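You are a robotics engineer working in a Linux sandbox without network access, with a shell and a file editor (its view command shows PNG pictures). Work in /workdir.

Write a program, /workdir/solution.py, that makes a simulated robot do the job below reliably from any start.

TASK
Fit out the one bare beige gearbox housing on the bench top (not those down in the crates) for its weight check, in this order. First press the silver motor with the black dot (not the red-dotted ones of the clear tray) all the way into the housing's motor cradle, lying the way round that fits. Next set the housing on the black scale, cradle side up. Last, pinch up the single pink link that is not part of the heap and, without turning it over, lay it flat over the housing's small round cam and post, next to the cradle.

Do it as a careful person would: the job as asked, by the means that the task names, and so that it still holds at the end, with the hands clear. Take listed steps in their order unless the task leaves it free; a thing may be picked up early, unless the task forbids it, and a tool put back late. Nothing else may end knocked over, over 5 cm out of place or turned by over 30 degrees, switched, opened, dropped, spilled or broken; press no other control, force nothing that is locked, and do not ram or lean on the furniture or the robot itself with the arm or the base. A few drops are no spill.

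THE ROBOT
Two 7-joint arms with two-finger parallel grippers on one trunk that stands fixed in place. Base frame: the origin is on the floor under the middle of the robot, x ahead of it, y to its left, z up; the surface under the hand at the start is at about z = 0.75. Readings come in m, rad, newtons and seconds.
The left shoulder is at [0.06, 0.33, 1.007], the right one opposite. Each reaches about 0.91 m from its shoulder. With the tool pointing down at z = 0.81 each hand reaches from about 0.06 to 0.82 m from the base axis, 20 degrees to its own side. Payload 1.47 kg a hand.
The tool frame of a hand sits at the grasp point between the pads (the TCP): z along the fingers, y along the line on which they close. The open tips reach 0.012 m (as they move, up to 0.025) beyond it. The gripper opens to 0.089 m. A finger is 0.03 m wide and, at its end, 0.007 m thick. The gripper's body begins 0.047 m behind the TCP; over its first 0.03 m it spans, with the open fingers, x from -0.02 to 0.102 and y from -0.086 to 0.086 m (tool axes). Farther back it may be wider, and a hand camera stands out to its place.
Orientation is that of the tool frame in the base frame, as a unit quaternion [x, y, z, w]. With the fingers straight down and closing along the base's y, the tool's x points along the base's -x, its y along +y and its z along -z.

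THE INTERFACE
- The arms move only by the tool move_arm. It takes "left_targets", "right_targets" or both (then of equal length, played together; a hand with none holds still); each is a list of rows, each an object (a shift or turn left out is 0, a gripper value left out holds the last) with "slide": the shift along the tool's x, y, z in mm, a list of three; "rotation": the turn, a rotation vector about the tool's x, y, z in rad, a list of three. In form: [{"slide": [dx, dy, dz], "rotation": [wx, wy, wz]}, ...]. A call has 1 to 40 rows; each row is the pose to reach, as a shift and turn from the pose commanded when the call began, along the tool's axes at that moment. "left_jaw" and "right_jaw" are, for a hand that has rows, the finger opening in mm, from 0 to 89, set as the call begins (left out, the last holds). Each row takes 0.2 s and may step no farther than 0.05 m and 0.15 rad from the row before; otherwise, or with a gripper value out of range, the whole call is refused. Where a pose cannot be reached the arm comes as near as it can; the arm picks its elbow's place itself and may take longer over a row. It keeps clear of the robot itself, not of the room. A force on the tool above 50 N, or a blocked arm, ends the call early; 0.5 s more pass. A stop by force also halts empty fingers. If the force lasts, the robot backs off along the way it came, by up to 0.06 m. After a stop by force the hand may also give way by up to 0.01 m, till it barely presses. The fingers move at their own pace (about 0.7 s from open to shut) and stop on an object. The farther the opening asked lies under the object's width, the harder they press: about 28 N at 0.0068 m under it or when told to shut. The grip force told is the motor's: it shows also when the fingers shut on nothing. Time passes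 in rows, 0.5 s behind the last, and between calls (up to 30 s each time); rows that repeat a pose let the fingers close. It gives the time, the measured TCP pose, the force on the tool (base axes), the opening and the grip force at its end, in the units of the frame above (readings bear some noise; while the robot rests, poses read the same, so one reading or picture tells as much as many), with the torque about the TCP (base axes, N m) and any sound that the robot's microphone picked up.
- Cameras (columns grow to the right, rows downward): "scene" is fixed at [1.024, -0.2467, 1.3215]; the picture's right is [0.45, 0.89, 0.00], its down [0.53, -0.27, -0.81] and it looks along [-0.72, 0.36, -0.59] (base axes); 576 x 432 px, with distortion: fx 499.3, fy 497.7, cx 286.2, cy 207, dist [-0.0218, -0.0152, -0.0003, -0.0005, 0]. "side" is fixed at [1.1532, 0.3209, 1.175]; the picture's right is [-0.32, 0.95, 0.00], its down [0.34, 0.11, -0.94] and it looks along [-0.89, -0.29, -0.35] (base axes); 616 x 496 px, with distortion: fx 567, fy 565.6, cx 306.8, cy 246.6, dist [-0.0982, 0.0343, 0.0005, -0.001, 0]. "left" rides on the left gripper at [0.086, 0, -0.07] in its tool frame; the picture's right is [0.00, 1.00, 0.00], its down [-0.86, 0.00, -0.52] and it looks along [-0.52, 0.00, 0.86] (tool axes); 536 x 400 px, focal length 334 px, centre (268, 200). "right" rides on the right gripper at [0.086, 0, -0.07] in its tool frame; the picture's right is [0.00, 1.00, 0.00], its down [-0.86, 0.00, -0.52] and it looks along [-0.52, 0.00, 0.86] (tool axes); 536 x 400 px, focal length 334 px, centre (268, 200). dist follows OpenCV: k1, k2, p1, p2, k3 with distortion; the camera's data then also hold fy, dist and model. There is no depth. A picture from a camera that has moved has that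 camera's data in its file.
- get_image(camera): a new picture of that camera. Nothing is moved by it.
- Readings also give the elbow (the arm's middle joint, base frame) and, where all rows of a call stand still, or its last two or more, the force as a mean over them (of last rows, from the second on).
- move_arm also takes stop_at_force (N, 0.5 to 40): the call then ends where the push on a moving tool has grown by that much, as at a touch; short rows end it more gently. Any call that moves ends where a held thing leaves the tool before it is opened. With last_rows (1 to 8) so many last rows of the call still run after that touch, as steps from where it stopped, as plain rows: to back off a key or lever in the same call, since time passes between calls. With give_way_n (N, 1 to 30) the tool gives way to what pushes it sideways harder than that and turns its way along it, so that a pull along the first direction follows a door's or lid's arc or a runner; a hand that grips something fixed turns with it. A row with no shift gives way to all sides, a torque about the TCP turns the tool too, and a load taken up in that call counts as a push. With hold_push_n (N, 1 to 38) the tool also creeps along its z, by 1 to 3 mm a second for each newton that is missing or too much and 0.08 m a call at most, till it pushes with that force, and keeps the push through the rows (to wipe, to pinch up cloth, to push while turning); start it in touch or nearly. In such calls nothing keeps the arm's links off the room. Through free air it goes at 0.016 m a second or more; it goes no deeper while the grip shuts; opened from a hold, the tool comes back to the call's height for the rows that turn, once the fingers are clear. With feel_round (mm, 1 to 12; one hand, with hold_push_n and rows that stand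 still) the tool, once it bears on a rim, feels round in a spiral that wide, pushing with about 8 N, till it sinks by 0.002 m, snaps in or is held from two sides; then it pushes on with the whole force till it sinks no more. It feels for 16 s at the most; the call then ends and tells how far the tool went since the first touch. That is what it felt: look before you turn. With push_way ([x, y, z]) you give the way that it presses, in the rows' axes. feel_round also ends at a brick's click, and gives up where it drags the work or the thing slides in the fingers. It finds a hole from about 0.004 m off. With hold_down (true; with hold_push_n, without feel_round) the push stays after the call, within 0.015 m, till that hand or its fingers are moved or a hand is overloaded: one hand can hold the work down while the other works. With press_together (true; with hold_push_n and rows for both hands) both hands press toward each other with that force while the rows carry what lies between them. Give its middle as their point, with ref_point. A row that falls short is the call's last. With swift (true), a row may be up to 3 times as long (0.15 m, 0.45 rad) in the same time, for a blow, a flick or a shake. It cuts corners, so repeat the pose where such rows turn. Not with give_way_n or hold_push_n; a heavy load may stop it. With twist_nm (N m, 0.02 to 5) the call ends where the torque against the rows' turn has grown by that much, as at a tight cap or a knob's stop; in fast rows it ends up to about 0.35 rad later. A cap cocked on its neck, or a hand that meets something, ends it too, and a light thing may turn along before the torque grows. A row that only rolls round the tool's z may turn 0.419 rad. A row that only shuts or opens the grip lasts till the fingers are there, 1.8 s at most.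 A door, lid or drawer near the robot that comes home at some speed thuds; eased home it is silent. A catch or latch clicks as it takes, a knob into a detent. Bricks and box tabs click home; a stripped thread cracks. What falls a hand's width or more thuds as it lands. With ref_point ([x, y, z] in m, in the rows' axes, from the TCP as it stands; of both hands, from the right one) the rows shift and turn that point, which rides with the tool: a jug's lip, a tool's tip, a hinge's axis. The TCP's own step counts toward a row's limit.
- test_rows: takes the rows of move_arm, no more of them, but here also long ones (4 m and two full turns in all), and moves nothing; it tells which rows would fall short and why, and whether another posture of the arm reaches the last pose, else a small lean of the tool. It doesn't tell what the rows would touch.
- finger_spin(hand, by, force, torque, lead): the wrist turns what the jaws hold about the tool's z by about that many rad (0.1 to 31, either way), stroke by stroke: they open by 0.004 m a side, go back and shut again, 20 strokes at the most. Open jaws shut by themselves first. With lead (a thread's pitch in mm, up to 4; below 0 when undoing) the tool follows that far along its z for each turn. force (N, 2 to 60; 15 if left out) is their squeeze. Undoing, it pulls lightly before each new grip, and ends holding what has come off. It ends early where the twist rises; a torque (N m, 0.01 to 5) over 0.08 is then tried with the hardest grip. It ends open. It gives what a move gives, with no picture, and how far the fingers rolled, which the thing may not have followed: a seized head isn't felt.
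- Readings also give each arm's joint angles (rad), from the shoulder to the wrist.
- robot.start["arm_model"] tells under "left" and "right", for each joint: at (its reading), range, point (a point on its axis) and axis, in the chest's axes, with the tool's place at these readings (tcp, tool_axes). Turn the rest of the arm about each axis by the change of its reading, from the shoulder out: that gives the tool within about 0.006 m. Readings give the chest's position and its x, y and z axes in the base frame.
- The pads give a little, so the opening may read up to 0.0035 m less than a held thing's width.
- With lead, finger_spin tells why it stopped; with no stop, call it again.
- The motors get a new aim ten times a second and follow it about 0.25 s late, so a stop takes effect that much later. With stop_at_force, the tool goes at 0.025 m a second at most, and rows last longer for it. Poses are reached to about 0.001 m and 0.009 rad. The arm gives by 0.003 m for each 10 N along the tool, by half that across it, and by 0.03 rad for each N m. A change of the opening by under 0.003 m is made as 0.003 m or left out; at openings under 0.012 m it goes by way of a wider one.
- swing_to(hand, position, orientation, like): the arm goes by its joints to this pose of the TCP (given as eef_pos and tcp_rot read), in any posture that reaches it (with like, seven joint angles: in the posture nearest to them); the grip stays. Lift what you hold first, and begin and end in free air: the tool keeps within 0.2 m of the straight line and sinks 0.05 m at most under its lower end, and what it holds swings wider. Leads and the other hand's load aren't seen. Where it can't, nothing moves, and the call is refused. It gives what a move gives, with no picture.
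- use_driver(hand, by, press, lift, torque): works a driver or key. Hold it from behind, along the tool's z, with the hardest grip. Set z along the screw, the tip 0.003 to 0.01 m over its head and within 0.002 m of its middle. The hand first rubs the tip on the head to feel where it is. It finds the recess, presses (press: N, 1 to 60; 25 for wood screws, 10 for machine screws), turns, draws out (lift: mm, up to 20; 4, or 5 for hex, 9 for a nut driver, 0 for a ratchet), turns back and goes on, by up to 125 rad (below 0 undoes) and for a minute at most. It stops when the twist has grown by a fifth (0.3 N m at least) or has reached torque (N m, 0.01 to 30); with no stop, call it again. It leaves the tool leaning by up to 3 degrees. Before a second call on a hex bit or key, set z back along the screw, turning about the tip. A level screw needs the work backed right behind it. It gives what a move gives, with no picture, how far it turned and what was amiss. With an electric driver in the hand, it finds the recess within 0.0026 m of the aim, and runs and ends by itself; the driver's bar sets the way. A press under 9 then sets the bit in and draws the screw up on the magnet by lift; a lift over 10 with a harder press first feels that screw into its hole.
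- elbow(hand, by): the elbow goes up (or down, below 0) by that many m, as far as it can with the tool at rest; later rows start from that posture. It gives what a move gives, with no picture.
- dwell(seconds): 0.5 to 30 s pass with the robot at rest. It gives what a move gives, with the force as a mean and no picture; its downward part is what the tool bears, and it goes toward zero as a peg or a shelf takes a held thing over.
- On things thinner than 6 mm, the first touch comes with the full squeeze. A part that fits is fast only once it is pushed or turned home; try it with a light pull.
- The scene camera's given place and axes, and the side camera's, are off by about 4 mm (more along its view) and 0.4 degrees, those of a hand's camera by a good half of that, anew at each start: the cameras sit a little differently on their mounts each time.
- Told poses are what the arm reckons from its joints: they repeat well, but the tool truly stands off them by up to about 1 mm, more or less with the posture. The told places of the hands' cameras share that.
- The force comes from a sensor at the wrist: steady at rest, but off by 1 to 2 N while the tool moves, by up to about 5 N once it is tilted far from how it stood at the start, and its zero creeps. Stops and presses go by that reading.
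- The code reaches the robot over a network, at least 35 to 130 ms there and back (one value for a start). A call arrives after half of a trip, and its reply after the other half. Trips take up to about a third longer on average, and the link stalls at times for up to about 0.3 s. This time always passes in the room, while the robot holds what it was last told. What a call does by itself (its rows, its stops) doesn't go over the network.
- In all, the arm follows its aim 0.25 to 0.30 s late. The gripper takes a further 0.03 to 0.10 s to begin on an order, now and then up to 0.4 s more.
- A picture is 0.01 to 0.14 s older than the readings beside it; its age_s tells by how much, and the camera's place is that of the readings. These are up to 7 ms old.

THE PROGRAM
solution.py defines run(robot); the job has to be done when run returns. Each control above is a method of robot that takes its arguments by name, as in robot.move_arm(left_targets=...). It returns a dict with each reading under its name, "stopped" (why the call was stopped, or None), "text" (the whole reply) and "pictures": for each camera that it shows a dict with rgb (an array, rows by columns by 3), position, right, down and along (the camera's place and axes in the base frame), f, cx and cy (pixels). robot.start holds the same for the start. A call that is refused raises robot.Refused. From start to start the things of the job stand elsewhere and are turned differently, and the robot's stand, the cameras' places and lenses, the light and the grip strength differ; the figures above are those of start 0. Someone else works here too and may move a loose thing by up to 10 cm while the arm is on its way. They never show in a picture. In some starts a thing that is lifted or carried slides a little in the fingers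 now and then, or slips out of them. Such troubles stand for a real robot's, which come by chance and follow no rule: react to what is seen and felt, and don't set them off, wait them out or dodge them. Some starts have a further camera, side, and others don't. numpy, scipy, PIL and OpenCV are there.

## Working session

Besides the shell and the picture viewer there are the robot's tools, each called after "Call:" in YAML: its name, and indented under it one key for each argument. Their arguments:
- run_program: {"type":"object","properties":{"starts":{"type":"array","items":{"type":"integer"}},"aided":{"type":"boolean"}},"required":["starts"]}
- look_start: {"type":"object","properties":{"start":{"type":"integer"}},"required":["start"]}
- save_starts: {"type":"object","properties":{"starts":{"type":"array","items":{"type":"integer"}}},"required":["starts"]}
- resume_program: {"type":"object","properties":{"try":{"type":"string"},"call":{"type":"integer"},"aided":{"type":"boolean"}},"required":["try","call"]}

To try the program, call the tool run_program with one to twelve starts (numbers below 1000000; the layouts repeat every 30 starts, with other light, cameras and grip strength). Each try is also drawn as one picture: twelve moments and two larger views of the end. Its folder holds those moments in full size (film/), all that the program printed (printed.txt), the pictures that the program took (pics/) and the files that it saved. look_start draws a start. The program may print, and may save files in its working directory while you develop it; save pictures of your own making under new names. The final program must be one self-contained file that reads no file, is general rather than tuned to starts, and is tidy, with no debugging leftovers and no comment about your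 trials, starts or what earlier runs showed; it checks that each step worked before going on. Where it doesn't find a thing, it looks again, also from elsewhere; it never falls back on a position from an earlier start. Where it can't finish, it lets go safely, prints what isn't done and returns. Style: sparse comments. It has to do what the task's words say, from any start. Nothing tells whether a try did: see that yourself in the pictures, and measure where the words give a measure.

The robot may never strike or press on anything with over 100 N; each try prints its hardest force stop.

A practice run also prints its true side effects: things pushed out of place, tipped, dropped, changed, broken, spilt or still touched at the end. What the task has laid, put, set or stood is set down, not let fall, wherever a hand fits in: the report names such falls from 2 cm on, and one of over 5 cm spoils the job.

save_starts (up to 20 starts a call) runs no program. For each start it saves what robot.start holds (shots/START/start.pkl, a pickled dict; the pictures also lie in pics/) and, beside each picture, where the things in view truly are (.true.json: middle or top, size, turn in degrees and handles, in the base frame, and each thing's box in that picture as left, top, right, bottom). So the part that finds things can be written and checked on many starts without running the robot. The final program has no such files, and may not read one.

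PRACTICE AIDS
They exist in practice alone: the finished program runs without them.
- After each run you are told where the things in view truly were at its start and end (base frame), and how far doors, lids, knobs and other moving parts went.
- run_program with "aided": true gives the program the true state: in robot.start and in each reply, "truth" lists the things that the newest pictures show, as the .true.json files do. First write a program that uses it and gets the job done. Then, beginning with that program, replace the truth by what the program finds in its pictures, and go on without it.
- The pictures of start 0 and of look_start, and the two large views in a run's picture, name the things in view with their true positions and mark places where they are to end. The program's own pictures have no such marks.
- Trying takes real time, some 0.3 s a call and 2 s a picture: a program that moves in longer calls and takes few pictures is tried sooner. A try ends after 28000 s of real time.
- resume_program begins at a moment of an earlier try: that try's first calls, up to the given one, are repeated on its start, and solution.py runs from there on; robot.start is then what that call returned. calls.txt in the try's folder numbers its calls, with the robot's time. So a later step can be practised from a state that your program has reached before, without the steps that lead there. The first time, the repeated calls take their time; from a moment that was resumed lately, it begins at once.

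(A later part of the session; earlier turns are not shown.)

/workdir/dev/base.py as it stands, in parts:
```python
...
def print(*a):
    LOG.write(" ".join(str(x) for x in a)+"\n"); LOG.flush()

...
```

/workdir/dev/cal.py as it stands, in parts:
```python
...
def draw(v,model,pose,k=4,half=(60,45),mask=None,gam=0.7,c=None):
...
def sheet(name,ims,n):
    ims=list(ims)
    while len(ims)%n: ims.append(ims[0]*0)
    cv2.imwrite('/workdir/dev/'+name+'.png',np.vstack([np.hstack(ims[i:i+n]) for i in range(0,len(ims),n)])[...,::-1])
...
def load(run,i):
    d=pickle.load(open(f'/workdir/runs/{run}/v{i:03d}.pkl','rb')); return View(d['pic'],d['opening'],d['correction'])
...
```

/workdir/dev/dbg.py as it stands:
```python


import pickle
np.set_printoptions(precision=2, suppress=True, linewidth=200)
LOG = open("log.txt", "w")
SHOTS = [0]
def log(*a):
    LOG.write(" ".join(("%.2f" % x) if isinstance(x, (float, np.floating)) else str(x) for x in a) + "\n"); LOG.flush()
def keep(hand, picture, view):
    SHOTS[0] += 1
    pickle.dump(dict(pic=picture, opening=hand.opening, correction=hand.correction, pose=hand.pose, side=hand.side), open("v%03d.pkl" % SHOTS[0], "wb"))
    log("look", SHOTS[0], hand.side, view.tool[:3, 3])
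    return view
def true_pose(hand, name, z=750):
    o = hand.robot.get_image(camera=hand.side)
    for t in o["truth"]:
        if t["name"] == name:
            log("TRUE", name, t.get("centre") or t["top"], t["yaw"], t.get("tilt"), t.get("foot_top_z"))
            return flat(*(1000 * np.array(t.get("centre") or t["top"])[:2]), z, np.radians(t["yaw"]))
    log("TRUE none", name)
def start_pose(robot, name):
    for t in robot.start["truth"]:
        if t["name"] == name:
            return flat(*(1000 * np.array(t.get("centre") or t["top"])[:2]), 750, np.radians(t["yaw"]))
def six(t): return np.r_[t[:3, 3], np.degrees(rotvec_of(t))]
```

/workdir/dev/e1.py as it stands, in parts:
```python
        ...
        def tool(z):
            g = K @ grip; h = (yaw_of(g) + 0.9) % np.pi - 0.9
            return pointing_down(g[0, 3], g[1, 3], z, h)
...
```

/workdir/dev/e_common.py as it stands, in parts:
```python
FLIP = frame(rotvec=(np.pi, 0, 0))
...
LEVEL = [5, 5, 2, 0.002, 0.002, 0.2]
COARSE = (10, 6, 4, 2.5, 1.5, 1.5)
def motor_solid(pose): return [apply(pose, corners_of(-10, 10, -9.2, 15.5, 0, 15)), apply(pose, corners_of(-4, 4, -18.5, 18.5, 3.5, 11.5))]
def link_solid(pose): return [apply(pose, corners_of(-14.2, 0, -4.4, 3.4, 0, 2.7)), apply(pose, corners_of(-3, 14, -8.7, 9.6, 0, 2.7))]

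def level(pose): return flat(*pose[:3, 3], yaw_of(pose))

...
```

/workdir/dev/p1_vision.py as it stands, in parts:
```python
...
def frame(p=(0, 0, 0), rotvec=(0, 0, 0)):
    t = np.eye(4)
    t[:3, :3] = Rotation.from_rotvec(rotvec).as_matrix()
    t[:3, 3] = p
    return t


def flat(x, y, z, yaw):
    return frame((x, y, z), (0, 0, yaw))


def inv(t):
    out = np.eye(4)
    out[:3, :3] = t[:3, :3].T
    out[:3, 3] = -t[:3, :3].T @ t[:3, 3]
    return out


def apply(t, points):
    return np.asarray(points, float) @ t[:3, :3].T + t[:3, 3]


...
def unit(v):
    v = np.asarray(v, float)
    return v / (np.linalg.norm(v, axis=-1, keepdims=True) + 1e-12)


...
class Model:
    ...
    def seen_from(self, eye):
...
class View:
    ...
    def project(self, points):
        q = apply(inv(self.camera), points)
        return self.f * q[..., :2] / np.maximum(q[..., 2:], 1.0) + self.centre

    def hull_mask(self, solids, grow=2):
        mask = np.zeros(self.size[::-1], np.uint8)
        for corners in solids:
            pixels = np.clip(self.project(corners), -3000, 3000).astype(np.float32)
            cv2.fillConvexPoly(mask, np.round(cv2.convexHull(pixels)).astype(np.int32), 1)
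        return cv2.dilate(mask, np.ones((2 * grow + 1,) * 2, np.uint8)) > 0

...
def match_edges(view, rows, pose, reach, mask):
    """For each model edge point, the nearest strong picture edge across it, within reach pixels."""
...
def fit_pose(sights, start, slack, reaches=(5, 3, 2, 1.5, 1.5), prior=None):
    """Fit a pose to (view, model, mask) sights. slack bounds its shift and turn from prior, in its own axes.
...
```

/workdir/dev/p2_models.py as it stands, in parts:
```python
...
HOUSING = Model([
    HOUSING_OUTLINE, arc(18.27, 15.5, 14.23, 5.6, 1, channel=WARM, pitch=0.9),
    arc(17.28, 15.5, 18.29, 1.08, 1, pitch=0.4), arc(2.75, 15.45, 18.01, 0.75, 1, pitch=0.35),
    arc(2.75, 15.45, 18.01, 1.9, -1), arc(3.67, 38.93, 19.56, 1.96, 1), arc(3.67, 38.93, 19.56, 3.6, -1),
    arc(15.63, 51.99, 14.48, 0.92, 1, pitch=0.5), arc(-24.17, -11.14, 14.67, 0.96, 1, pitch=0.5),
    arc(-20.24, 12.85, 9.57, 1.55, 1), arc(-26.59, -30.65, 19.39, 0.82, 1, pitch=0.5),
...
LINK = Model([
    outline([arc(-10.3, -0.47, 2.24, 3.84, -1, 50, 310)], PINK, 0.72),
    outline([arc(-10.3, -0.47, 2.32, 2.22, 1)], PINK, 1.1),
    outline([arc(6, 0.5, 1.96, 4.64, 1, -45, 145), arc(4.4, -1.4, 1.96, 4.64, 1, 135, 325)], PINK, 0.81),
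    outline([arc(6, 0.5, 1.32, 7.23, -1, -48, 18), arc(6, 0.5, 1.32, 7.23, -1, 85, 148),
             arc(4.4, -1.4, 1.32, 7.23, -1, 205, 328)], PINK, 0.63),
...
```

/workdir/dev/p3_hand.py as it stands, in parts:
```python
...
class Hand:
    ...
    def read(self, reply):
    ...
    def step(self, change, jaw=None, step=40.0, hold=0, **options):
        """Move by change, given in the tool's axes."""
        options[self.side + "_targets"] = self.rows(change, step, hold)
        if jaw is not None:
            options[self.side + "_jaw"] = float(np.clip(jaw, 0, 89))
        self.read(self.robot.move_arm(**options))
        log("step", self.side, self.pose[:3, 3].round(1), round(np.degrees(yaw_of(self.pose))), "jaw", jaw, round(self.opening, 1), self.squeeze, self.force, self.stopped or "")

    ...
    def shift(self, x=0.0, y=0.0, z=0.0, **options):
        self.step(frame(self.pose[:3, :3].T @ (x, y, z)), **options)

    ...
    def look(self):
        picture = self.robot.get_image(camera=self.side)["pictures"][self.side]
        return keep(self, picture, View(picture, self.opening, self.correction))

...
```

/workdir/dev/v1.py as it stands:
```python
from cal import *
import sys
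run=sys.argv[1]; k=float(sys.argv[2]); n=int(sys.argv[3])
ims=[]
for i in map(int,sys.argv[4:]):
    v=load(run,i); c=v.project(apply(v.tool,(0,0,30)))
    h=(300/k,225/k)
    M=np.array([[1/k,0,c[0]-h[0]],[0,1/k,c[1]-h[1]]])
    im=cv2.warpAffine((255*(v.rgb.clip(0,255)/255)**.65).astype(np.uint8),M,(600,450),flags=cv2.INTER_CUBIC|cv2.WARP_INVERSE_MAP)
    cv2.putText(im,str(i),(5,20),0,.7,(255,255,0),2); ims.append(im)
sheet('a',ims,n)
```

View /workdir/dev/a.png

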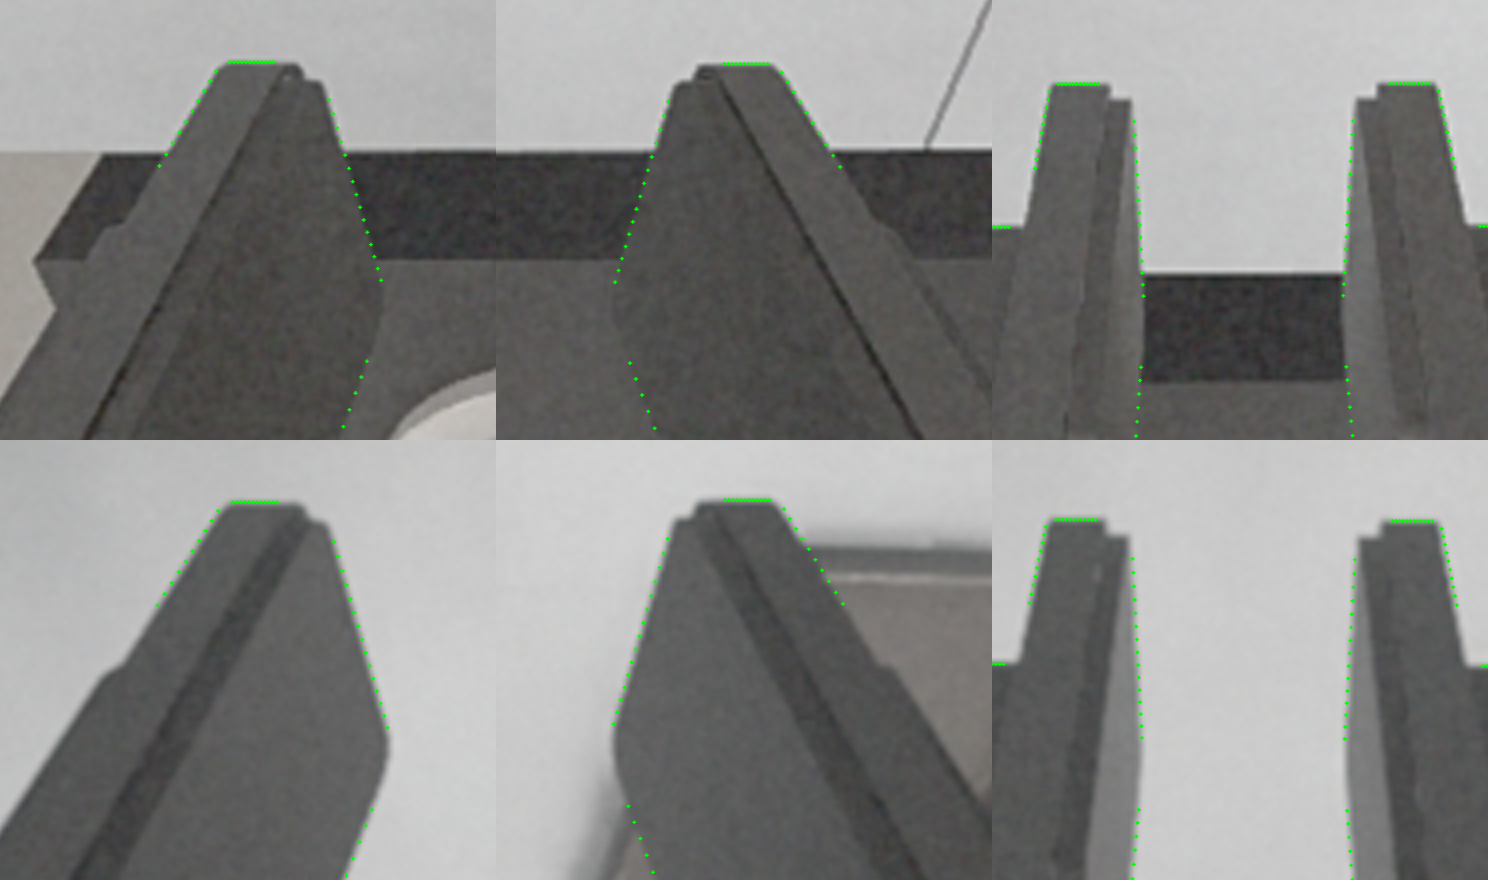

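```bash
cd /workdir/dev; python v1.py 016_start13 3 2 35 40 75 76
```

```text
(no output)
```

View /workdir/dev/a.png

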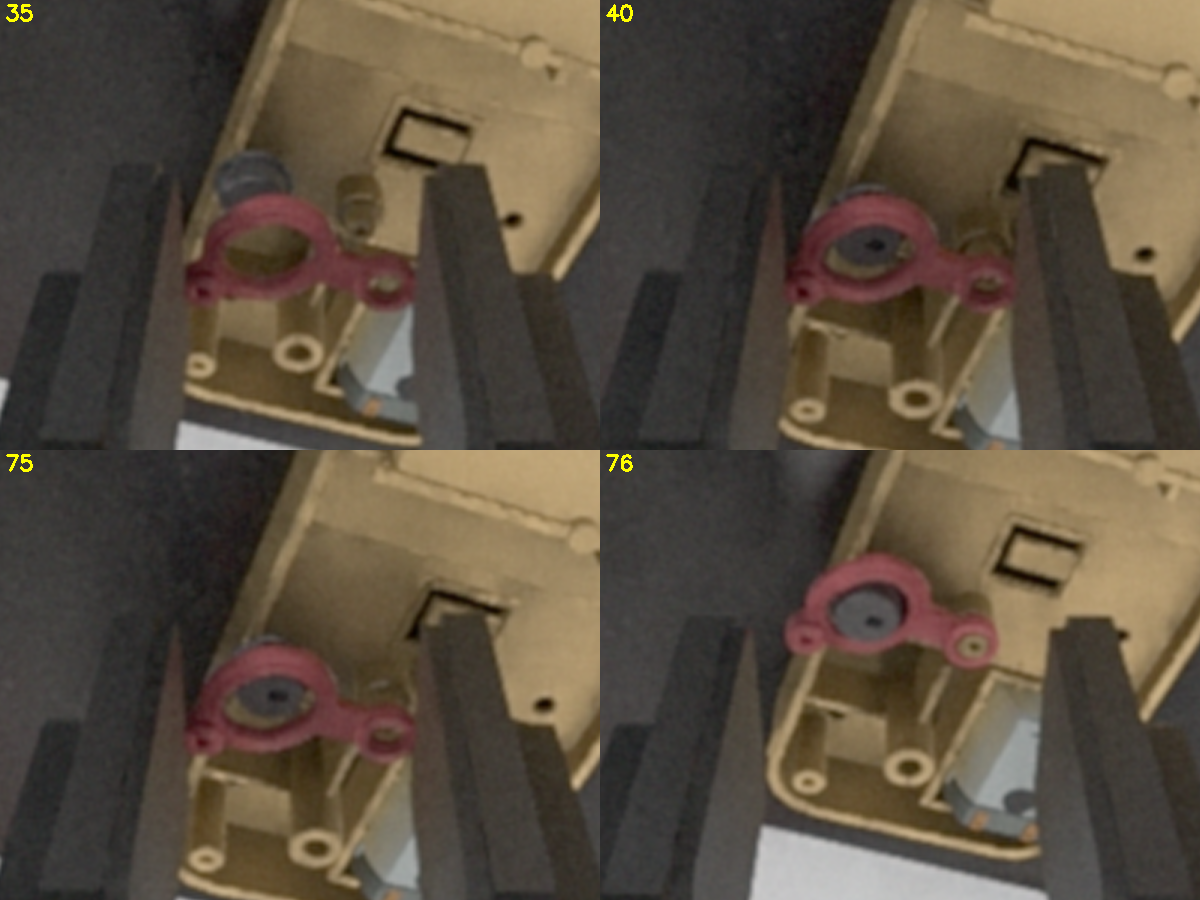

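```bash
cd /workdir; sed -n '100,122p' runs/016_start13/calls.txt | cut -c1-220; tail -5 runs/016_start13/calls.txt | cut -c1-200; grep -n "look 3[3-6]" -A3 runs/016_start13/log.txt | cut -c1-150
```

```text
100 98.2 s get_image
101 99.2 s move_arm
102 99.3 s get_image
103 100.2 s move_arm
104 101.8 s move_arm
105 102.6 s move_arm
106 104.4 s move_arm
107 105.8 s move_arm
108 105.9 s get_image
109 106.9 s move_arm
110 109.9 s move_arm
111 110.0 s get_image
112 110.1 s get_image
113 110.9 s move_arm
114 111.0 s get_image
115 111.8 s move_arm
116 111.9 s get_image
117 112.8 s move_arm
118 112.8 s get_image
119 113.7 s move_arm
120 113.8 s get_image
121 115.4 s move_arm
122 115.5 s get_image
195 151.0 s move_arm
196 151.1 s get_image
197 151.2 s get_image
198 151.2 s get_image
199 152.6 s move_arm
131:look 33 right [333.53  29.58 782.41]
132-step right [333.5  29.3 777.4] 26 jaw None 36.00 0.00 [ 0.3  0.5 -0.6] 
133-step right [333.5  29.3 774.5] 26 jaw None 36.00 0.00 [ 0.3 -0.1 -0.1] stopped in row 5 (right hand): the force on the tool changed by as much as 
134-step right [333.6  29.4 774.4] 26 jaw None 36.00 0.00 [-0.2 -0.3  1.9] 
--
138:look 34 right [333.61  29.02 782.77]
139-step right [333.3  28.8 822.5] 26 jaw None 29.20 26.70 [ 0.1 -0.2 -0.6] 
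140-step right [566.4 -82.1 821.6] 109 jaw None 29.20 25.50 [-0.2  0.3 -0.7] 
141-TRUE bare housing [0.58, -0.069, 0.779] -180.00 0 [0.768, 0.79]
142:look 35 right [566.72 -83.22 821.62]
143-RES ins [  2.13   2.53 -14.56] -0.37 0.79 0.72 [ -0.99  -0.99 -24.94   0.11   0.16  71.55] tilt 0.33 [-0.2  0.3 -0.7]
144-step right [564.6 -85.7 811.7] 109 jaw None 29.20 26.30 [ 0.   0.2 -0.5] 
145:look 36 right [564.65 -86.09 812.04]
146-RES ins [-0.1  -0.19 -5.53] -0.02 0.75 0.76 [ -1.16  -0.8  -24.94   0.15   0.39  71.14] tilt 0.23 [ 0.   0.2 -0.5]
147-step right [564.6 -85.4 812.1] 109 jaw None 29.20 26.20 [ 0.4  0.4 -0.5] 
148-look 37 right [564.7  -85.53 812.22]
```

```bash
cd /workdir/dev; cat > e6.py <<'E'
MOTOR_SEAT = flat(-16.3, 35.82, 2.0, 0)
LINK_SEAT = flat(13.05, 15.94, 13.5, 0)
def run(robot):
    A = Hand(robot, "right"); A.correction = frame([0.37,-0.91,1.87], np.array([0.87,-0.81,-4.17])/1000)
    H = flat(580, -69, 768, np.pi); held = FLIP @ frame([-1.15,-0.83,-24.94], (0, 0, np.radians(71.1)))
    key = (-10.3, -0.47, 0)
    def see(tag, coarse=False):
        nonlocal H
        v = A.look()
        P = v.tool @ held
        H, q = fit_pose([(v, HOUSING, v.fingers | v.hull_mask(link_solid(P) + motor_solid(H @ MOTOR_SEAT)))], level(H), [5,5,2,.01,.01,.2], COARSE if coarse else (5, 3, 2, 1.5))
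        G = H @ LINK_SEAT
        log("RES", tag, apply(inv(G) @ P, key) - key, "tcp", six(inv(G) @ v.tool @ FLIP @ flat(0,0,0,np.radians(71))), "told", six(inv(flat(565,-86,812,np.radians(109))) @ v.tool @ FLIP), q)
        return v, G, P
    v, G, P = see("start", True)
    A.step(inv(v.tool) @ frame((0, 0, 8)) @ G @ inv(held)); see("hover")
    for axis in (0, 1):
        for d in [1] * 6 + [-1] * 12 + [1] * 6:
            A.step(frame(rotvec=np.eye(3)[axis] * d * np.radians(0.25))); see("tilt%d %2d" % (axis, d))
    for d in [1] * 6 + [-1] * 6:
        A.shift(z=0.5 * d); see("z %2d" % d)
E
cat p1_vision.py p2_models.py dbg.py p3_hand.py e_common.py e6.py > ../solution.py
```

```text
(no output)
```

Call:
resume_program:
  try: "016_start13"
  call: 111
  aided: true

```text
start 13: the program ran to its end; ended at 165 s after 123 calls; force stops 0; side effects: link is still touched; picture: runs/017_start13/film.png
truly, at the start (base frame, m): bare housing middle [0.391, 0.18, 0.761], turned -59.0 degrees; parts scale pan top [0.577, -0.07, 0.768], turned 90.0 degrees; crank link middle [0.333, 0.028, 0.752], turned 97.0 degrees; cam and post top [0.412, 0.176, 0.765], turned -59.0 degrees; parts scale middle [0.595, -0.07, 0.759], turned 90.0 degrees; reject dish middle [0.54, 0.135, 0.762], turned 90.0 degrees; rubber stamp middle [0.65, -0.22, 0.789], turned -180.0 degrees; black-dotted motor middle [0.443, 0.08, 0.757], turned 90.0 degrees; marker pen middle [0.61, 0.13, 0.759], turned 102.0 degrees; ink pad middle [0.575, -0.325, 0.758], turned 90.0 degrees; parts scale tare button middle [0.681, -0.015, 0.769], slid to -0.0 (shut 0.0, open 0.002); toy motor middle [0.725, 0.182, 0.772], turned 92.0 degrees; toy motor middle [0.725, 0.156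, 0.772], turned 91.0 degrees; toy motor middle [0.726, 0.132, 0.772], turned 93.0 degrees; toy motor middle [0.727, 0.107, 0.772], turned 92.0 degrees; toy motor middle [0.767, 0.208, 0.772], turned 91.0 degrees
truly, at the end (base frame, m): bare housing middle [0.58, -0.069, 0.779], turned -180.0 degrees; parts scale pan top [0.577, -0.07, 0.768], turned 90.0 degrees; crank link middle [0.567, -0.087, 0.791], turned -180.0 degrees; cam and post top [0.565, -0.085, 0.783], turned -180.0 degrees; black-dotted motor middle [0.595, -0.105, 0.777], turned -180.0 degrees; parts scale middle [0.595, -0.07, 0.759], turned 90.0 degrees; parts scale tare button middle [0.681, -0.015, 0.769], slid to -0.0 (shut 0.0, open 0.002); rubber stamp middle [0.65, -0.22, 0.789], turned -180.0 degrees; piece counter middle [0.75, 0.015, 0.759], turned 90.0 degrees; count key middle [0.768, 0.006, 0.768], slid to -0.0 (shut 0.0, open 0.002); marker pen middle [0.61, 0.13, 0.759], turned 102.0 degrees; reject dish middle [0.54, 0.135, 0.762], turned 90.0 degrees; zero key middle [0.768, 0.03, 0.768], slid to -0.0 (shut 0.0, open 0.002); contact arm middle [0.806, -0.1, 0.826], turned to 100.0 degrees (shut -4.0, open 100.0); ink pad middle [0.575, -0.325, 0.758], turned 90.0 degrees; toy motor middle [0.727, 0.107, 0.772], turned 92.0 degrees
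truly, parts that move: parts scale tare button slides from 0 (shut) to 2 (open) mm: -0 at the start, -0 to -0 on the way, -0 at the end; contact arm turns from -4 (shut) to 100 (open) degrees: 100 at the start, 100 to 100 on the way, 100 at the end; count key slides from 0 (shut) to 2 (open) mm: -0 at the start, -0 to -0 on the way, -0 at the end; zero key slides from 0 (shut) to 2 (open) mm: -0 at the start, -0 to -0 on the way, -0 at the end
```

```bash
cd /workdir; grep RES runs/017_start13/log.txt | cut -c5-170
```

```text
start [-1.71 -2.91 15.42] tcp [-0.82 -3.59 40.48 -0.31 -0.63 -0.06] told [ 2.   -2.73  9.62  0.33 -0.05  0.16] 0.70
hover [-0.63  0.57  8.06] tcp [ 0.66 -0.08 32.95 -0.37  0.3  -0.06] told [-0.06 -0.1   2.02 -0.44  0.21  0.15] 0.67
tilt0  1 [-0.38  0.64  7.82] tcp [ 0.88 -0.04 32.71 -0.34  0.25 -0.11] told [-0.01  0.07  2.   -0.41  0.2   0.13] 0.69
tilt0  1 [-0.29  0.74  7.97] tcp [ 0.74 -0.21 32.97  0.28 -0.29 -0.16] told [-0.1   0.03  2.3   0.25  0.47  0.14] 0.69
tilt0  1 [-0.24  0.62  7.78] tcp [ 0.75 -0.36 32.79  0.35 -0.39 -0.13] told [-0.05  0.13  2.18  0.25  0.45  0.14] 0.72
tilt0  1 [-0.21  0.5   7.9 ] tcp [ 0.58 -0.33 33.01  0.02 -0.85 -0.11] told [-0.02 -0.28  1.87  0.68  0.24  0.11] 0.68
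tilt0  1 [-0.12  0.57  7.74] tcp [ 0.63 -0.36 32.86  0.21 -0.92 -0.15] told [-0.1  -0.15  1.79  0.69  0.26  0.12] 0.69
tilt0  1 [0.38 0.72 7.26] tcp [ 0.92 -0.26 32.47  0.36 -1.4  -0.13] told [0.04 0.08 1.67 1.2  0.03 0.14] 0.73
tilt0 -1 [-0.15  0.72  7.76] tcp [ 0.61 -0.18 32.87  0.19 -0.91 -0.08] told [-0.03  0.05  1.98  0.69  0.25  0.12] 0.70
tilt0 -1 [0.05 0.77 7.58] tcp [ 0.79 -0.08 32.7   0.09 -0.94 -0.07] told [-0.02  0.08  1.87  0.72  0.24  0.11] 0.72
tilt0 -1 [0.36 0.97 7.52] tcp [ 1.32  0.16 32.55 -0.02 -0.44 -0.07] told [0.01 0.31 1.69 0.28 0.46 0.17] 0.71
tilt0 -1 [-0.04  0.86  7.78] tcp [ 0.95  0.07 32.8  -0.07 -0.4  -0.1 ] told [-0.02  0.12  1.95  0.24  0.43  0.14] 0.70
tilt0 -1 [-0.05  0.63  7.59] tcp [ 0.99 -0.42 32.58  0.48 -0.28 -0.18] told [0.07 0.09 1.95 0.25 0.43 0.14] 0.70
tilt0 -1 [-0.17  0.55  7.68] tcp [ 1.03 -0.27 32.6  -0.01  0.08 -0.15] told [ 0.12  0.34  1.85 -0.42  0.17  0.13] 0.70
tilt0 -1 [-0.18  0.74  7.71] tcp [ 1.09  0.03 32.6  -0.25  0.25 -0.09] told [ 0.11  0.36  1.87 -0.41  0.18  0.13] 0.68
tilt0 -1 [-0.23  0.79  7.91] tcp [ 1.22  0.1  32.71 -0.28  0.67 -0.08] told [-0.01  0.48  1.99 -0.86  0.39  0.14] 0.67
tilt0 -1 [-0.27  0.73  7.85] tcp [ 1.16  0.02 32.66 -0.25  0.62 -0.11] told [-0.02  0.4   1.96 -0.86  0.37  0.13] 0.66
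tilt0 -1 [-0.94  0.78  7.96] tcp [ 0.72  0.11 32.66 -0.33  1.17 -0.09] told [-0.11 -0.06  1.88 -1.35  0.57  0.15] 0.69
tilt0 -1 [-0.79  0.45  7.88] tcp [ 0.92 -0.14 32.56 -0.58  1.28 -0.17] told [-0.08  0.1   1.83 -1.53  0.14  0.14] 0.67
tilt0 -1 [-1.01  0.77  8.26] tcp [ 0.97  0.29 32.81 -0.75  1.91 -0.04] told [-0.21  0.12  2.03 -2.    0.32  0.15] 0.69
tilt0  1 [-0.79  0.6   7.74] tcp [ 0.89 -0.01 32.43 -0.5   1.2  -0.14] told [-0.11  0.23  1.69 -1.52  0.11  0.14] 0.65
tilt0  1 [-0.9   0.61  8.02] tcp [ 0.79  0.04 32.71 -0.57  1.23 -0.07] told [-0.22  0.23  1.92 -1.54  0.13  0.15] 0.70
tilt0  1 [-0.64  0.76  7.96] tcp [ 0.81 -0.03 32.77 -0.08  0.66 -0.12] told [-0.3  -0.3   1.92 -0.87  0.41  0.15] 0.65
tilt0  1 [-0.7   0.72  7.98] tcp [ 0.77  0.06 32.78 -0.35  0.71 -0.05] told [-0.13 -0.18  1.91 -0.89  0.4   0.16] 0.65
tilt0  1 [-0.71  0.72  7.99] tcp [ 0.76  0.07 32.78 -0.38  0.73 -0.04] told [-0.16 -0.27  1.91 -0.89  0.4   0.15] 0.61
tilt0  1 [-0.55  0.69  7.82] tcp [ 0.71  0.08 32.72 -0.47  0.23 -0.08] told [-0.05 -0.27  2.03 -0.43  0.15  0.14] 0.69
tilt1  1 [-0.62  0.69  7.82] tcp [ 0.64 -0.02 32.72 -0.25  0.23 -0.09] told [-0.07 -0.28  2.05 -0.43  0.17  0.15] 0.64
tilt1  1 [-0.65  0.6   7.8 ] tcp [ 0.61 -0.22 32.7  -0.02  0.22 -0.16] told [-0.07 -0.28  2.05 -0.43  0.17  0.15] 0.68
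tilt1  1 [-0.58  0.61  7.83] tcp [ 0.72  0.13 32.7  -0.77  0.35 -0.09] told [-0.23 -0.06  2.01 -0.63 -0.27  0.14] 0.70
tilt1  1 [-0.43  0.73  7.73] tcp [ 0.65  0.33 32.71 -0.97 -0.18 -0.12] told [-0.3  -0.2   2.07 -0.17 -0.49  0.14] 0.71
tilt1  1 [-0.55  0.82  7.68] tcp [ 0.54  0.63 32.65 -1.45 -0.15 -0.12] told [-0.56 -0.07  1.9  -0.37 -0.94  0.14] 0.71
tilt1  1 [-0.57  0.75  7.65] tcp [ 0.54  0.57 32.61 -1.46 -0.12 -0.1 ] told [-0.56 -0.06  1.9  -0.37 -0.94  0.13] 0.67
tilt1 -1 [-0.5   0.7   7.66] tcp [ 0.63  0.5  32.61 -1.44 -0.07 -0.16] told [-0.53  0.04  1.9  -0.37 -0.94  0.13] 0.71
tilt1 -1 [-0.55  0.65  7.64] tcp [ 0.58  0.4  32.6  -1.33 -0.07 -0.16] told [-0.56 -0.06  1.9  -0.37 -0.94  0.13] 0.68
tilt1 -1 [-0.42  0.71  7.74] tcp [ 0.65  0.31 32.73 -0.98 -0.21 -0.1 ] told [-0.15 -0.03  1.98 -0.16 -0.48  0.13] 0.71
tilt1 -1 [-0.48  0.7   7.76] tcp [ 0.58  0.27 32.75 -0.92 -0.23 -0.13] told [-0.15 -0.05  1.98 -0.16 -0.49  0.14] 0.71
tilt1 -1 [-0.71  0.88  7.91] tcp [ 0.57  0.21 32.8  -0.35  0.28 -0.12] told [-0.35 -0.07  2.09 -0.43  0.19  0.14] 0.66
tilt1 -1 [-0.59  0.69  7.98] tcp [ 0.65  0.06 32.88 -0.42  0.18 -0.08] told [-0.24 -0.09  2.07 -0.42  0.18  0.14] 0.63
tilt1 -1 [-0.43  0.86  7.96] tcp [ 0.76 -0.05 32.88  0.22  0.08 -0.07] told [-0.23  0.03  1.99 -0.24  0.66  0.15] 0.67
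tilt1 -1 [-0.62  0.6   7.87] tcp [ 0.64 -0.44 32.76  0.52  0.24 -0.1 ] told [-0.11 -0.01  1.96 -0.25  0.64  0.14] 0.71
tilt1 -1 [-0.65  0.56  7.97] tcp [ 0.79 -0.56 32.77  0.72  0.67 -0.05] told [ 0.01  0.01  2.11 -0.5   1.33  0.13] 0.65
tilt1 -1 [-0.64  0.93  8.09] tcp [ 0.78 -0.15 32.9   0.6   0.61 -0.07] told [ 0.01 -0.01  2.11 -0.5   1.33  0.14] 0.67
tilt1 -1 [-0.69  0.89  8.05] tcp [ 0.74 -0.21 32.86  0.67  0.63 -0.05] told [ 0.01 -0.01  2.11 -0.5   1.33  0.14] 0.66
tilt1 -1 [-0.7   1.49  7.82] tcp [ 0.69  0.09 32.64  1.34  0.53 -0.07] told [-0.37 -0.01  1.85 -0.29  1.75  0.14] 0.67
tilt1  1 [-0.7   1.36  7.86] tcp [ 0.72 -0.07 32.67  1.42  0.6  -0.08] told [-0.26 -0.07  1.94 -0.3   1.74  0.16] 0.66
tilt1  1 [-0.92  1.11  8.04] tcp [ 0.43 -0.07 32.89  0.87  0.44 -0.01] told [-0.2   0.04  2.02 -0.54  1.27  0.15] 0.64
tilt1  1 [-0.65  1.36  8.02] tcp [ 0.78  0.29 32.82  0.61  0.64 -0.01] told [-0.23  0.06  2.06 -0.52  1.29  0.15] 0.65
tilt1  1 [-0.42  1.29  8.08] tcp [ 0.76  0.5  33.01 -0.04  0.05 -0.05] told [-0.3   0.06  1.96 -0.24  0.64  0.15] 0.67
tilt1  1 [-0.56  1.01  7.95] tcp [ 0.64  0.04 32.87  0.35  0.1  -0.08] told [-0.3   0.07  1.96 -0.24  0.64  0.14] 0.67
tilt1  1 [-0.78  1.35  7.87] tcp [ 0.45  0.7  32.78 -0.4   0.15 -0.12] told [-0.31 -0.09  2.04 -0.47  0.16  0.13] 0.69
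z  1 [-0.5   1.16  7.92] tcp [ 0.76  0.53 32.82 -0.44  0.23 -0.12] told [-0.53 -0.05  2.08 -0.46  0.19  0.15] 0.67
z  1 [-0.55  1.11  8.92] tcp [ 0.69  0.48 33.82 -0.45  0.19 -0.11] told [-0.53 -0.03  3.18 -0.46  0.18  0.14] 0.67
z  1 [-0.56  1.17  8.84] tcp [ 0.71  0.55 33.73 -0.44  0.26 -0.09] told [-0.63  0.    3.08 -0.45  0.19  0.14] 0.66
z  1 [-0.54  1.09  9.92] tcp [ 0.74  0.43 34.8  -0.36  0.27 -0.13] told [-0.39  0.13  4.2  -0.46  0.2   0.14] 0.71
z  1 [-0.55  1.04  9.82] tcp [ 0.74  0.32 34.7  -0.23  0.3  -0.12] told [-0.48  0.16  4.1  -0.46  0.2   0.14] 0.72
z  1 [-0.51  1.18 10.98] tcp [ 0.75  0.6  35.88 -0.54  0.23 -0.06] told [-0.35  0.13  5.15 -0.47  0.16  0.13] 0.69
z -1 [-0.57  1.02 10.01] tcp [ 0.71  0.33 34.89 -0.3   0.29 -0.09] told [-0.44  0.18  3.84 -0.44  0.16  0.14] 0.72
z -1 [-0.57  1.08  9.8 ] tcp [ 0.72  0.38 34.67 -0.26  0.32 -0.11] told [-0.44  0.17  3.94 -0.45  0.16  0.14] 0.70
z -1 [-0.6   1.07  9.16] tcp [ 0.66  0.47 34.06 -0.49  0.23 -0.07] told [-0.38 -0.1   2.83 -0.45  0.22  0.15] 0.66
z -1 [-0.54  1.11  8.86] tcp [ 0.72  0.49 33.75 -0.45  0.25 -0.09] told [-0.38 -0.1   2.92 -0.45  0.21  0.15] 0.67
z -1 [-0.6   0.94  8.23] tcp [ 0.6   0.25 33.15 -0.28  0.09 -0.09] told [-0.28  0.15  1.98 -0.43  0.18  0.12] 0.66
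z -1 [-0.56  1.01  7.82] tcp [ 0.71  0.28 32.7  -0.24  0.27 -0.18] told [-0.27  0.14  1.97 -0.43  0.18  0.13] 0.66
```

```bash
cd /workdir/dev; cat > t6.py <<'E'
from cal import *
exec(open('e_common.py').read())
v=load('016_start13',40)
H = flat(580, -69, 768, np.pi); held = FLIP @ frame([-1.15,-0.83,-24.94], (0, 0, np.radians(71.1)))
P,q2=fit_pose([(v,LINK,v.fingers)],v.tool@held,[3,3,.03,.001,.001,.2])
m=v.fingers | v.hull_mask(link_solid(P) + motor_solid(H @ MOTOR_SEAT))
H,q=fit_pose([(v,HOUSING,m)],H,LEVEL,COARSE); print(six(H),q,q2)
rows,found,across,w=match_edges(v,HOUSING.seen_from(apply(inv(H),v.camera[:3,3])),H,1.5,m)
uv=v.project(apply(H,rows[:,:3])); err=np.sum((uv-found)*across,1); ok=(w>.3)&(abs(err)<.7)
k=3; im=cv2.resize((255*(v.rgb.clip(0,255)/255)**.65).astype(np.uint8),None,fx=k,fy=k,interpolation=cv2.INTER_CUBIC)
for p,o,ww in zip(uv,ok,w): cv2.circle(im,tuple(np.round(((p+.5)*k-.5)*16).astype(int).tolist()),24,(0,255,0) if o else ((255,0,0) if ww>.3 else (0,80,255)),-1,cv2.LINE_AA,4)
a=im[0:1000,450:1350]
b=cv2.resize(draw(v,LINK,P,k=10,half=(45,50)),(900,1000))
sheet('a',[a,b],2)
E
python t6.py
```

```text
[ 579.02  -70.93  767.96    0.07    0.03 -179.77] 0.74171484 0.73939395
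```

View /workdir/dev/a.png

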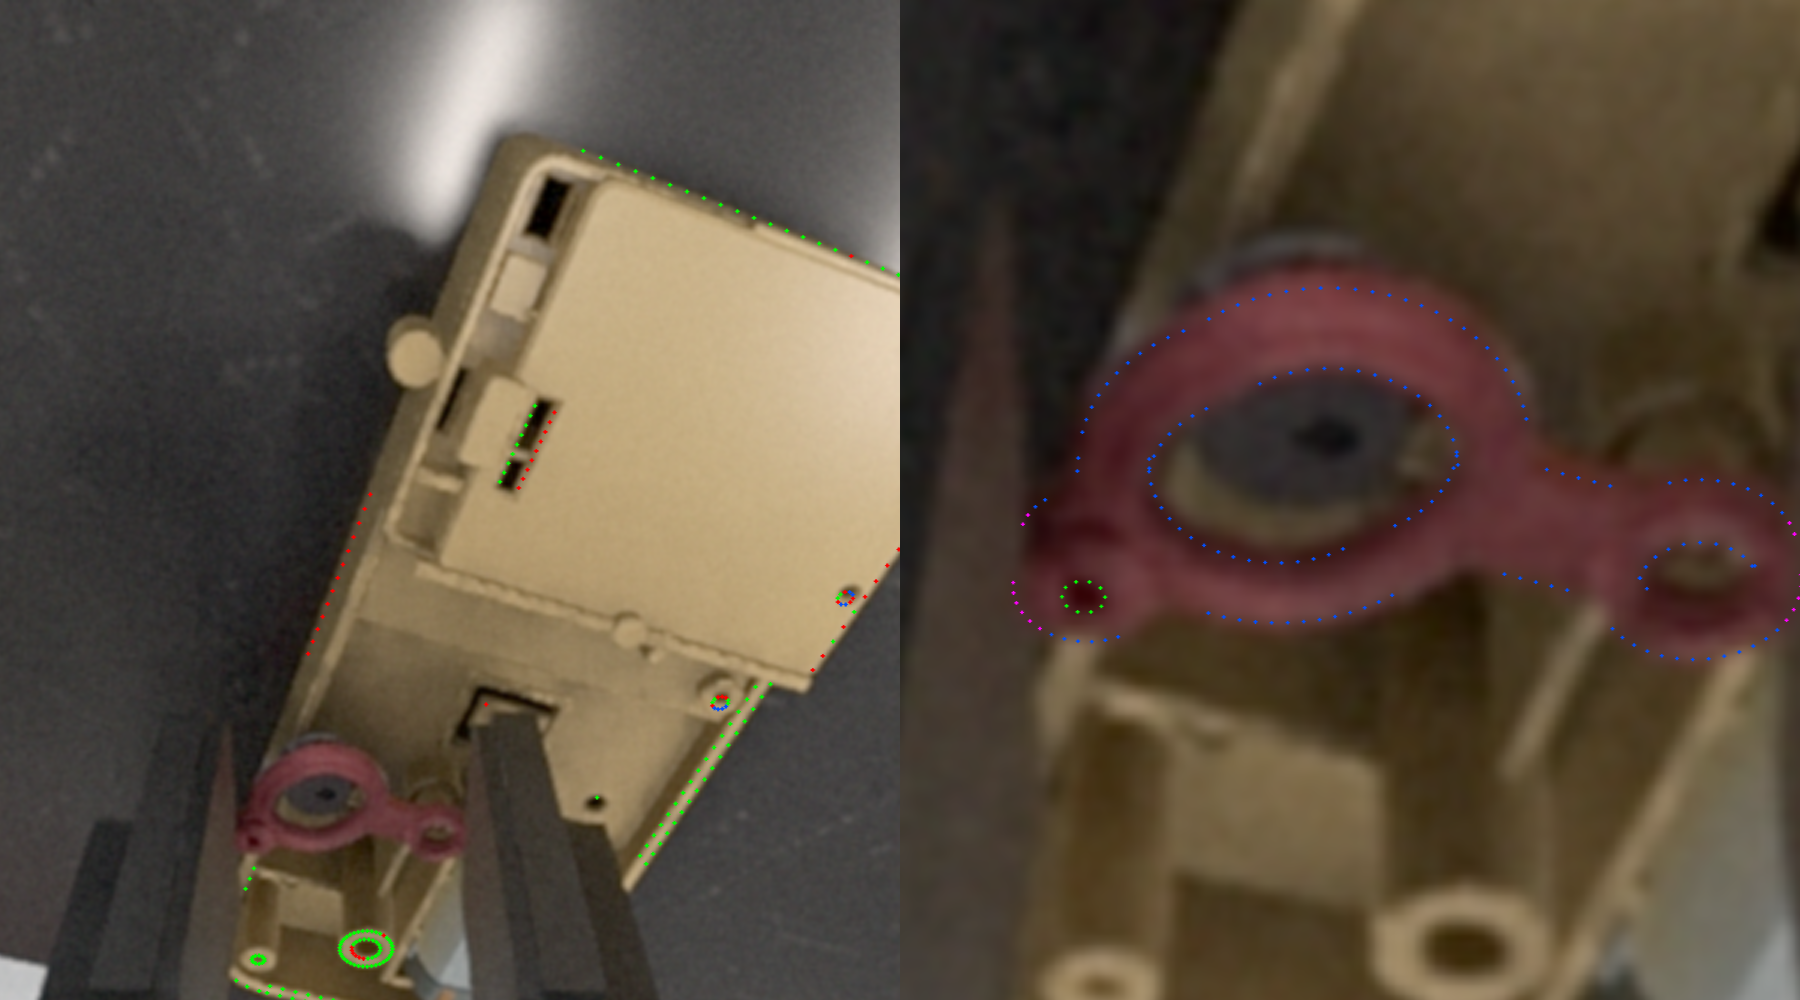

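```bash
cd /workdir/dev; cat > e7.py <<'E'
MOTOR_SEAT = flat(-16.3, 35.82, 2.0, 0)
LINK_SEAT = flat(13.05, 15.94, 13.5, 0)
def run(robot):
    A = Hand(robot, "right"); A.correction = frame([0.37,-0.91,1.87], np.array([0.87,-0.81,-4.17])/1000)
    H = flat(580, -69, 768, np.pi); held = FLIP @ frame([-1.15,-0.83,-24.94], (0, 0, np.radians(71.1)))
    key = np.array((-10.3, -0.47, 0))
    def see(coarse=False):
        nonlocal H
        v = A.look()
        P = v.tool @ held
        H, q = fit_pose([(v, HOUSING, v.fingers | v.hull_mask(link_solid(P) + motor_solid(H @ MOTOR_SEAT)))], level(H), LEVEL, COARSE if coarse else (5, 3, 2, 1.5))
        G = H @ LINK_SEAT
        e = apply(inv(G) @ P, key) - key
        ray = unit(apply(inv(G), v.camera[:3, 3]) - key - e)
        return v, G, P, e, e - ray * (e[2] - 5.15) / ray[2]
    v, G, P, e, c = see(True)
    for dx in (0, 0.4, -0.4):
      for dy in (0, -0.3, -0.6, -0.9, -1.2, 0.3, 0.6, 0.9):
        goal = np.array((dx, dy, 6.6))
        A.step(inv(v.tool) @ G @ frame(goal) @ inv(held)); v, G, P, e, c = see()
        for k in range(3):
            d = G[:3, :3] @ (goal - e)
            if np.hypot(*d[:2]) < 0.15: break
            A.step(frame(rotvec=v.tool[:3, :3].T @ (np.array([-d[1], d[0], 0]) / -25))); v, G, P, e, c = see()
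        for k in range(5):
            A.shift(z=-1)
            if A.force[2] > 1.5: break
        v, G, P, e, c = see()
        K, q = fit_pose([(v, LINK, v.fingers)], P, [3, 3, .03, .001, .001, .2])
        log("RES", dx, dy, "look", SHOTS[0], e, c[:2], "F", A.force, "H", six(H)[[0, 1, 5]], "held", six(inv(P) @ K)[[0, 1, 5]], "IN" if e[2] < 4 else "")
        A.shift(z=7 - e[2]); v, G, P, e, c = see()
E
cat p1_vision.py p2_models.py dbg.py p3_hand.py e_common.py e7.py > ../solution.py
```

```text
(no output)
```

Call:
resume_program:
  try: "016_start13"
  call: 111

```text
start 13: the program ran to its end; ended at 283 s after 328 calls; force stops 0; side effects: link is still touched; picture: runs/018_start13/film.png
truly, at the start (base frame, m): bare housing middle [0.391, 0.18, 0.761], turned -59.0 degrees; parts scale pan top [0.577, -0.07, 0.768], turned 90.0 degrees; crank link middle [0.333, 0.028, 0.752], turned 97.0 degrees; cam and post top [0.412, 0.176, 0.765], turned -59.0 degrees; parts scale middle [0.595, -0.07, 0.759], turned 90.0 degrees; reject dish middle [0.54, 0.135, 0.762], turned 90.0 degrees; rubber stamp middle [0.65, -0.22, 0.789], turned -180.0 degrees; black-dotted motor middle [0.443, 0.08, 0.757], turned 90.0 degrees; marker pen middle [0.61, 0.13, 0.759], turned 102.0 degrees; ink pad middle [0.575, -0.325, 0.758], turned 90.0 degrees; parts scale tare button middle [0.681, -0.015, 0.769], slid to -0.0 (shut 0.0, open 0.002); toy motor middle [0.725, 0.182, 0.772], turned 92.0 degrees; toy motor middle [0.725, 0.156, 0.772], turned 91.0 degrees; toy motor middle [0.726, 0.132, 0.772], turned 93.0 degrees; toy motor middle [0.727, 0.107, 0.772], turned 92.0 degrees; toy motor middle [0.767, 0.208, 0.772], turned 91.0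 degrees
truly, at the end (base frame, m): bare housing middle [0.578, -0.069, 0.779], turned -179.0 degrees; parts scale pan top [0.577, -0.07, 0.768], turned 90.0 degrees; crank link middle [0.565, -0.087, 0.788], turned -180.0 degrees; cam and post top [0.563, -0.085, 0.783], turned -179.0 degrees; black-dotted motor middle [0.594, -0.105, 0.777], turned -179.0 degrees; parts scale middle [0.595, -0.07, 0.759], turned 90.0 degrees; parts scale tare button middle [0.681, -0.015, 0.769], slid to -0.0 (shut 0.0, open 0.002); rubber stamp middle [0.65, -0.22, 0.789], turned -180.0 degrees; piece counter middle [0.75, 0.015, 0.759], turned 90.0 degrees; count key middle [0.768, 0.006, 0.768], slid to -0.0 (shut 0.0, open 0.002); marker pen middle [0.61, 0.13, 0.759], turned 102.0 degrees; reject dish middle [0.54, 0.135, 0.762], turned 90.0 degrees; zero key middle [0.768, 0.03, 0.768], slid to -0.0 (shut 0.0, open 0.002); contact arm middle [0.806, -0.1, 0.826], turned to 100.0 degrees (shut -4.0, open 100.0); ink pad middle [0.575, -0.325, 0.758], turned 90.0 degrees; toy motor middle [0.727, 0.107, 0.772], turned 92.0 degrees
truly, parts that move: parts scale tare button slides from 0 (shut) to 2 (open) mm: -0 at the start, -0 to -0 on the way, -0 at the end; count key slides from 0 (shut) to 2 (open) mm: -0 at the start, -0 to -0 on the way, -0 at the end; zero key slides from 0 (shut) to 2 (open) mm: -0 at the start, -0 to -0 on the way, -0 at the end; contact arm turns from -4 (shut) to 100 (open) degrees: 100 at the start, 100 to 100 on the way, 100 at the end
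```

```bash
cd /workdir; grep RES runs/018_start13/log.txt | cut -c5-170
```

```text
0 0 look 6 [0.6  0.03 4.77] [ 0.73 -0.24] F [-0.2 -0.1  1.6] H [ 578.94  -69.81 -179.46] held [-0.01 -0.05  0.06] 
0 -0.30 look 11 [-0.26 -0.29  5.06] [-0.22 -0.37] F [-0.2  0.1  2. ] H [ 579.    -70.41 -179.73] held [ 0.01 -0.03 -0.66] 
0 -0.60 look 17 [ 0.21 -0.13  1.7 ] [ 1.63 -3.26] F [0.1 0.  0.4] H [ 578.65  -70.78 -179.71] held [-0.07  0.1  -0.84] IN
0 -0.90 look 23 [-0.1  -1.05  5.06] [-0.07 -1.12] F [-0.9 -0.4  3.7] H [ 578.73  -70.78 -179.64] held [ 0.05 -0.03 -1.15] 
0 -1.20 look 29 [-0.55 -1.06  5.03] [-0.5  -1.17] F [-0.8 -0.2  2.5] H [ 578.28  -70.74 -179.63] held [ 0.02 -0.05 -0.32] 
0 0.30 look 35 [0.23 0.2  5.13] [0.25 0.18] F [-0.7 -0.4  2.2] H [ 578.29  -70.64 -179.62] held [ 0.03 -0.02 -0.58] 
0 0.60 look 41 [0.14 0.44 5.19] [0.12 0.47] F [-0.6 -0.7  2.3] H [ 578.09  -70.86 -179.58] held [ 0.   -0.02 -0.92] 
0 0.90 look 47 [0.08 0.78 4.91] [0.17 0.58] F [-0.3  0.   2.2] H [ 577.97  -70.53 -179.61] held [ 0.06 -0.05 -0.51] 
0.40 0 look 53 [0.36 0.15 5.08] [0.39 0.09] F [-0.3 -0.4  1.8] H [ 577.95  -70.76 -179.57] held [-0.02 -0.04 -0.59] 
0.40 -0.30 look 59 [ 1.25 -1.23  5.06] [ 1.29 -1.3 ] F [0.1 0.1 1.9] H [ 577.71  -71.01 -179.61] held [ 0.02  0.03 -0.63] 
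0.40 -0.60 look 65 [ 0.41 -0.66  5.08] [ 0.43 -0.72] F [-0.3 -0.3  2.1] H [ 577.76  -71.07 -179.68] held [ 0.04 -0.05 -0.45] 
0.40 -0.90 look 68 [ 0.33 -0.79  5.05] [ 0.37 -0.88] F [-1.2 -0.9  3.6] H [ 577.66  -70.98 -179.62] held [ 0.01 -0.1  -1.16] 
0.40 -1.20 look 73 [ 0.21 -1.28  5.37] [ 0.12 -1.1 ] F [-0.5 -0.6  1.9] H [ 576.91  -70.95 -179.71] held [ 0.03 -0.12 -0.84] 
0.40 0.30 look 79 [0.4  0.41 4.94] [0.48 0.23] F [-0.9 -0.1  1.8] H [ 576.63  -70.72 -179.59] held [ 0.01 -0.06 -0.56] 
0.40 0.60 look 85 [0.98 1.73 5.51] [0.83 2.07] F [-0.8 -0.8  1.7] H [ 576.83  -71.28 -179.59] held [ 0.01 -0.07 -0.8 ] 
0.40 0.90 look 91 [0.19 1.54 5.29] [0.13 1.67] F [-0.9 -0.4  1.8] H [ 576.66  -70.88 -179.59] held [ 0.06 -0.05 -0.42] 
-0.40 0 look 97 [-0.31 -0.3   5.12] [-0.29 -0.32] F [-0.9 -0.1  1.6] H [ 576.84  -71.15 -179.68] held [ 0.01 -0.06 -1.02] 
-0.40 -0.30 look 103 [-0.79 -0.23  5.03] [-0.74 -0.33] F [-1.3 -0.2  1.6] H [ 576.7   -70.88 -179.66] held [ 0.07 -0.08 -0.5 ] 
-0.40 -0.60 look 109 [-0.1  -1.67  5.45] [-0.23 -1.41] F [-0.6 -0.1  1.7] H [ 576.81  -71.16 -179.9 ] held [ 0.04 -0.05 -0.91] 
-0.40 -0.90 look 115 [-0.4  -1.    5.15] [-0.39 -1.01] F [-0.8 -0.1  1.8] H [ 576.59  -71.18 -179.54] held [ 0.08 -0.25 -0.84] 
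-0.40 -1.20 look 121 [-0.64 -1.33  5.19] [-0.66 -1.29] F [-1.3 -0.6  3.6] H [ 576.85  -70.8  -179.63] held [ 0.   -0.07 -0.47] 
-0.40 0.30 look 127 [-0.57  0.35  4.83] [-0.44  0.08] F [-0.9 -0.8  3. ] H [ 576.71  -70.55 -179.66] held [ 0.02 -0.05 -0.04] 
-0.40 0.60 look 133 [-0.42  0.56  5.44] [-0.55  0.83] F [-0.9 -0.1  1.6] H [ 577.15  -70.52 -179.54] held [0.07 0.02 0.27] 
-0.40 0.90 look 139 [-0.43  1.26  4.91] [-0.33  1.04] F [-1.5 -1.1  3.3] H [ 577.25  -70.67 -179.62] held [-0.03 -0.07  0.04] 
```

```bash
cd /workdir/dev; python - <<'E'
s=open('e7.py').read()
i=s.index("    for dx in")
s=s[:i]+'''    def report(tag):
        v, G, P, e, c = see(True)
        K, q = fit_pose([(v, LINK, v.fingers)], P, [3, 3, .3, .1, .1, .2])
        log("RES", tag, "look", SHOTS[0], e, "F", A.force, "H", six(H)[[0, 1, 5]], "held", six(inv(P) @ K), q, "IN" if e[2] < 4 else "", (A.stopped or "")[:300])
        return v, G, P, e, c
    for mode in ("sweep", "feel"):
      for dx, dy in ((0.8, 0.3), (-0.5, 0.4), (-0.5, -1.2), (0.8, -1.2), (0, 0.6)):
        goal = np.array((dx, dy, 6.6))
        for k in range(2):
            A.step(inv(v.tool) @ G @ frame(goal) @ inv(held)); v, G, P, e, c = see()
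        for k in range(5):
            A.shift(z=-1)
            if A.force[2] > 1.5: break
        report("start")
        if mode == "sweep":
            rows = [{"slide": [r * np.cos(a), r * np.sin(a), 0]} for a, r in zip(np.arange(38) * np.pi / 4, np.linspace(0.3, 1.8, 38))]
            rep = robot.move_arm(right_targets=rows + [{"slide": [0, 0, 0]}], hold_push_n=2)
        else:
            rep = robot.move_arm(right_targets=[{"slide": [0, 0, 0]}] * 3, hold_push_n=3, feel_round=2)
        A.read(rep); log("TEXT", rep["text"][:700])
        v, G, P, e, c = report(mode)
        A.shift(z=7 - e[2]); v, G, P, e, c = see()
'''
open('e8.py','w').write(s)
E
cat p1_vision.py p2_models.py dbg.py p3_hand.py e_common.py e8.py > ../solution.py
```

```text
(no output)
```

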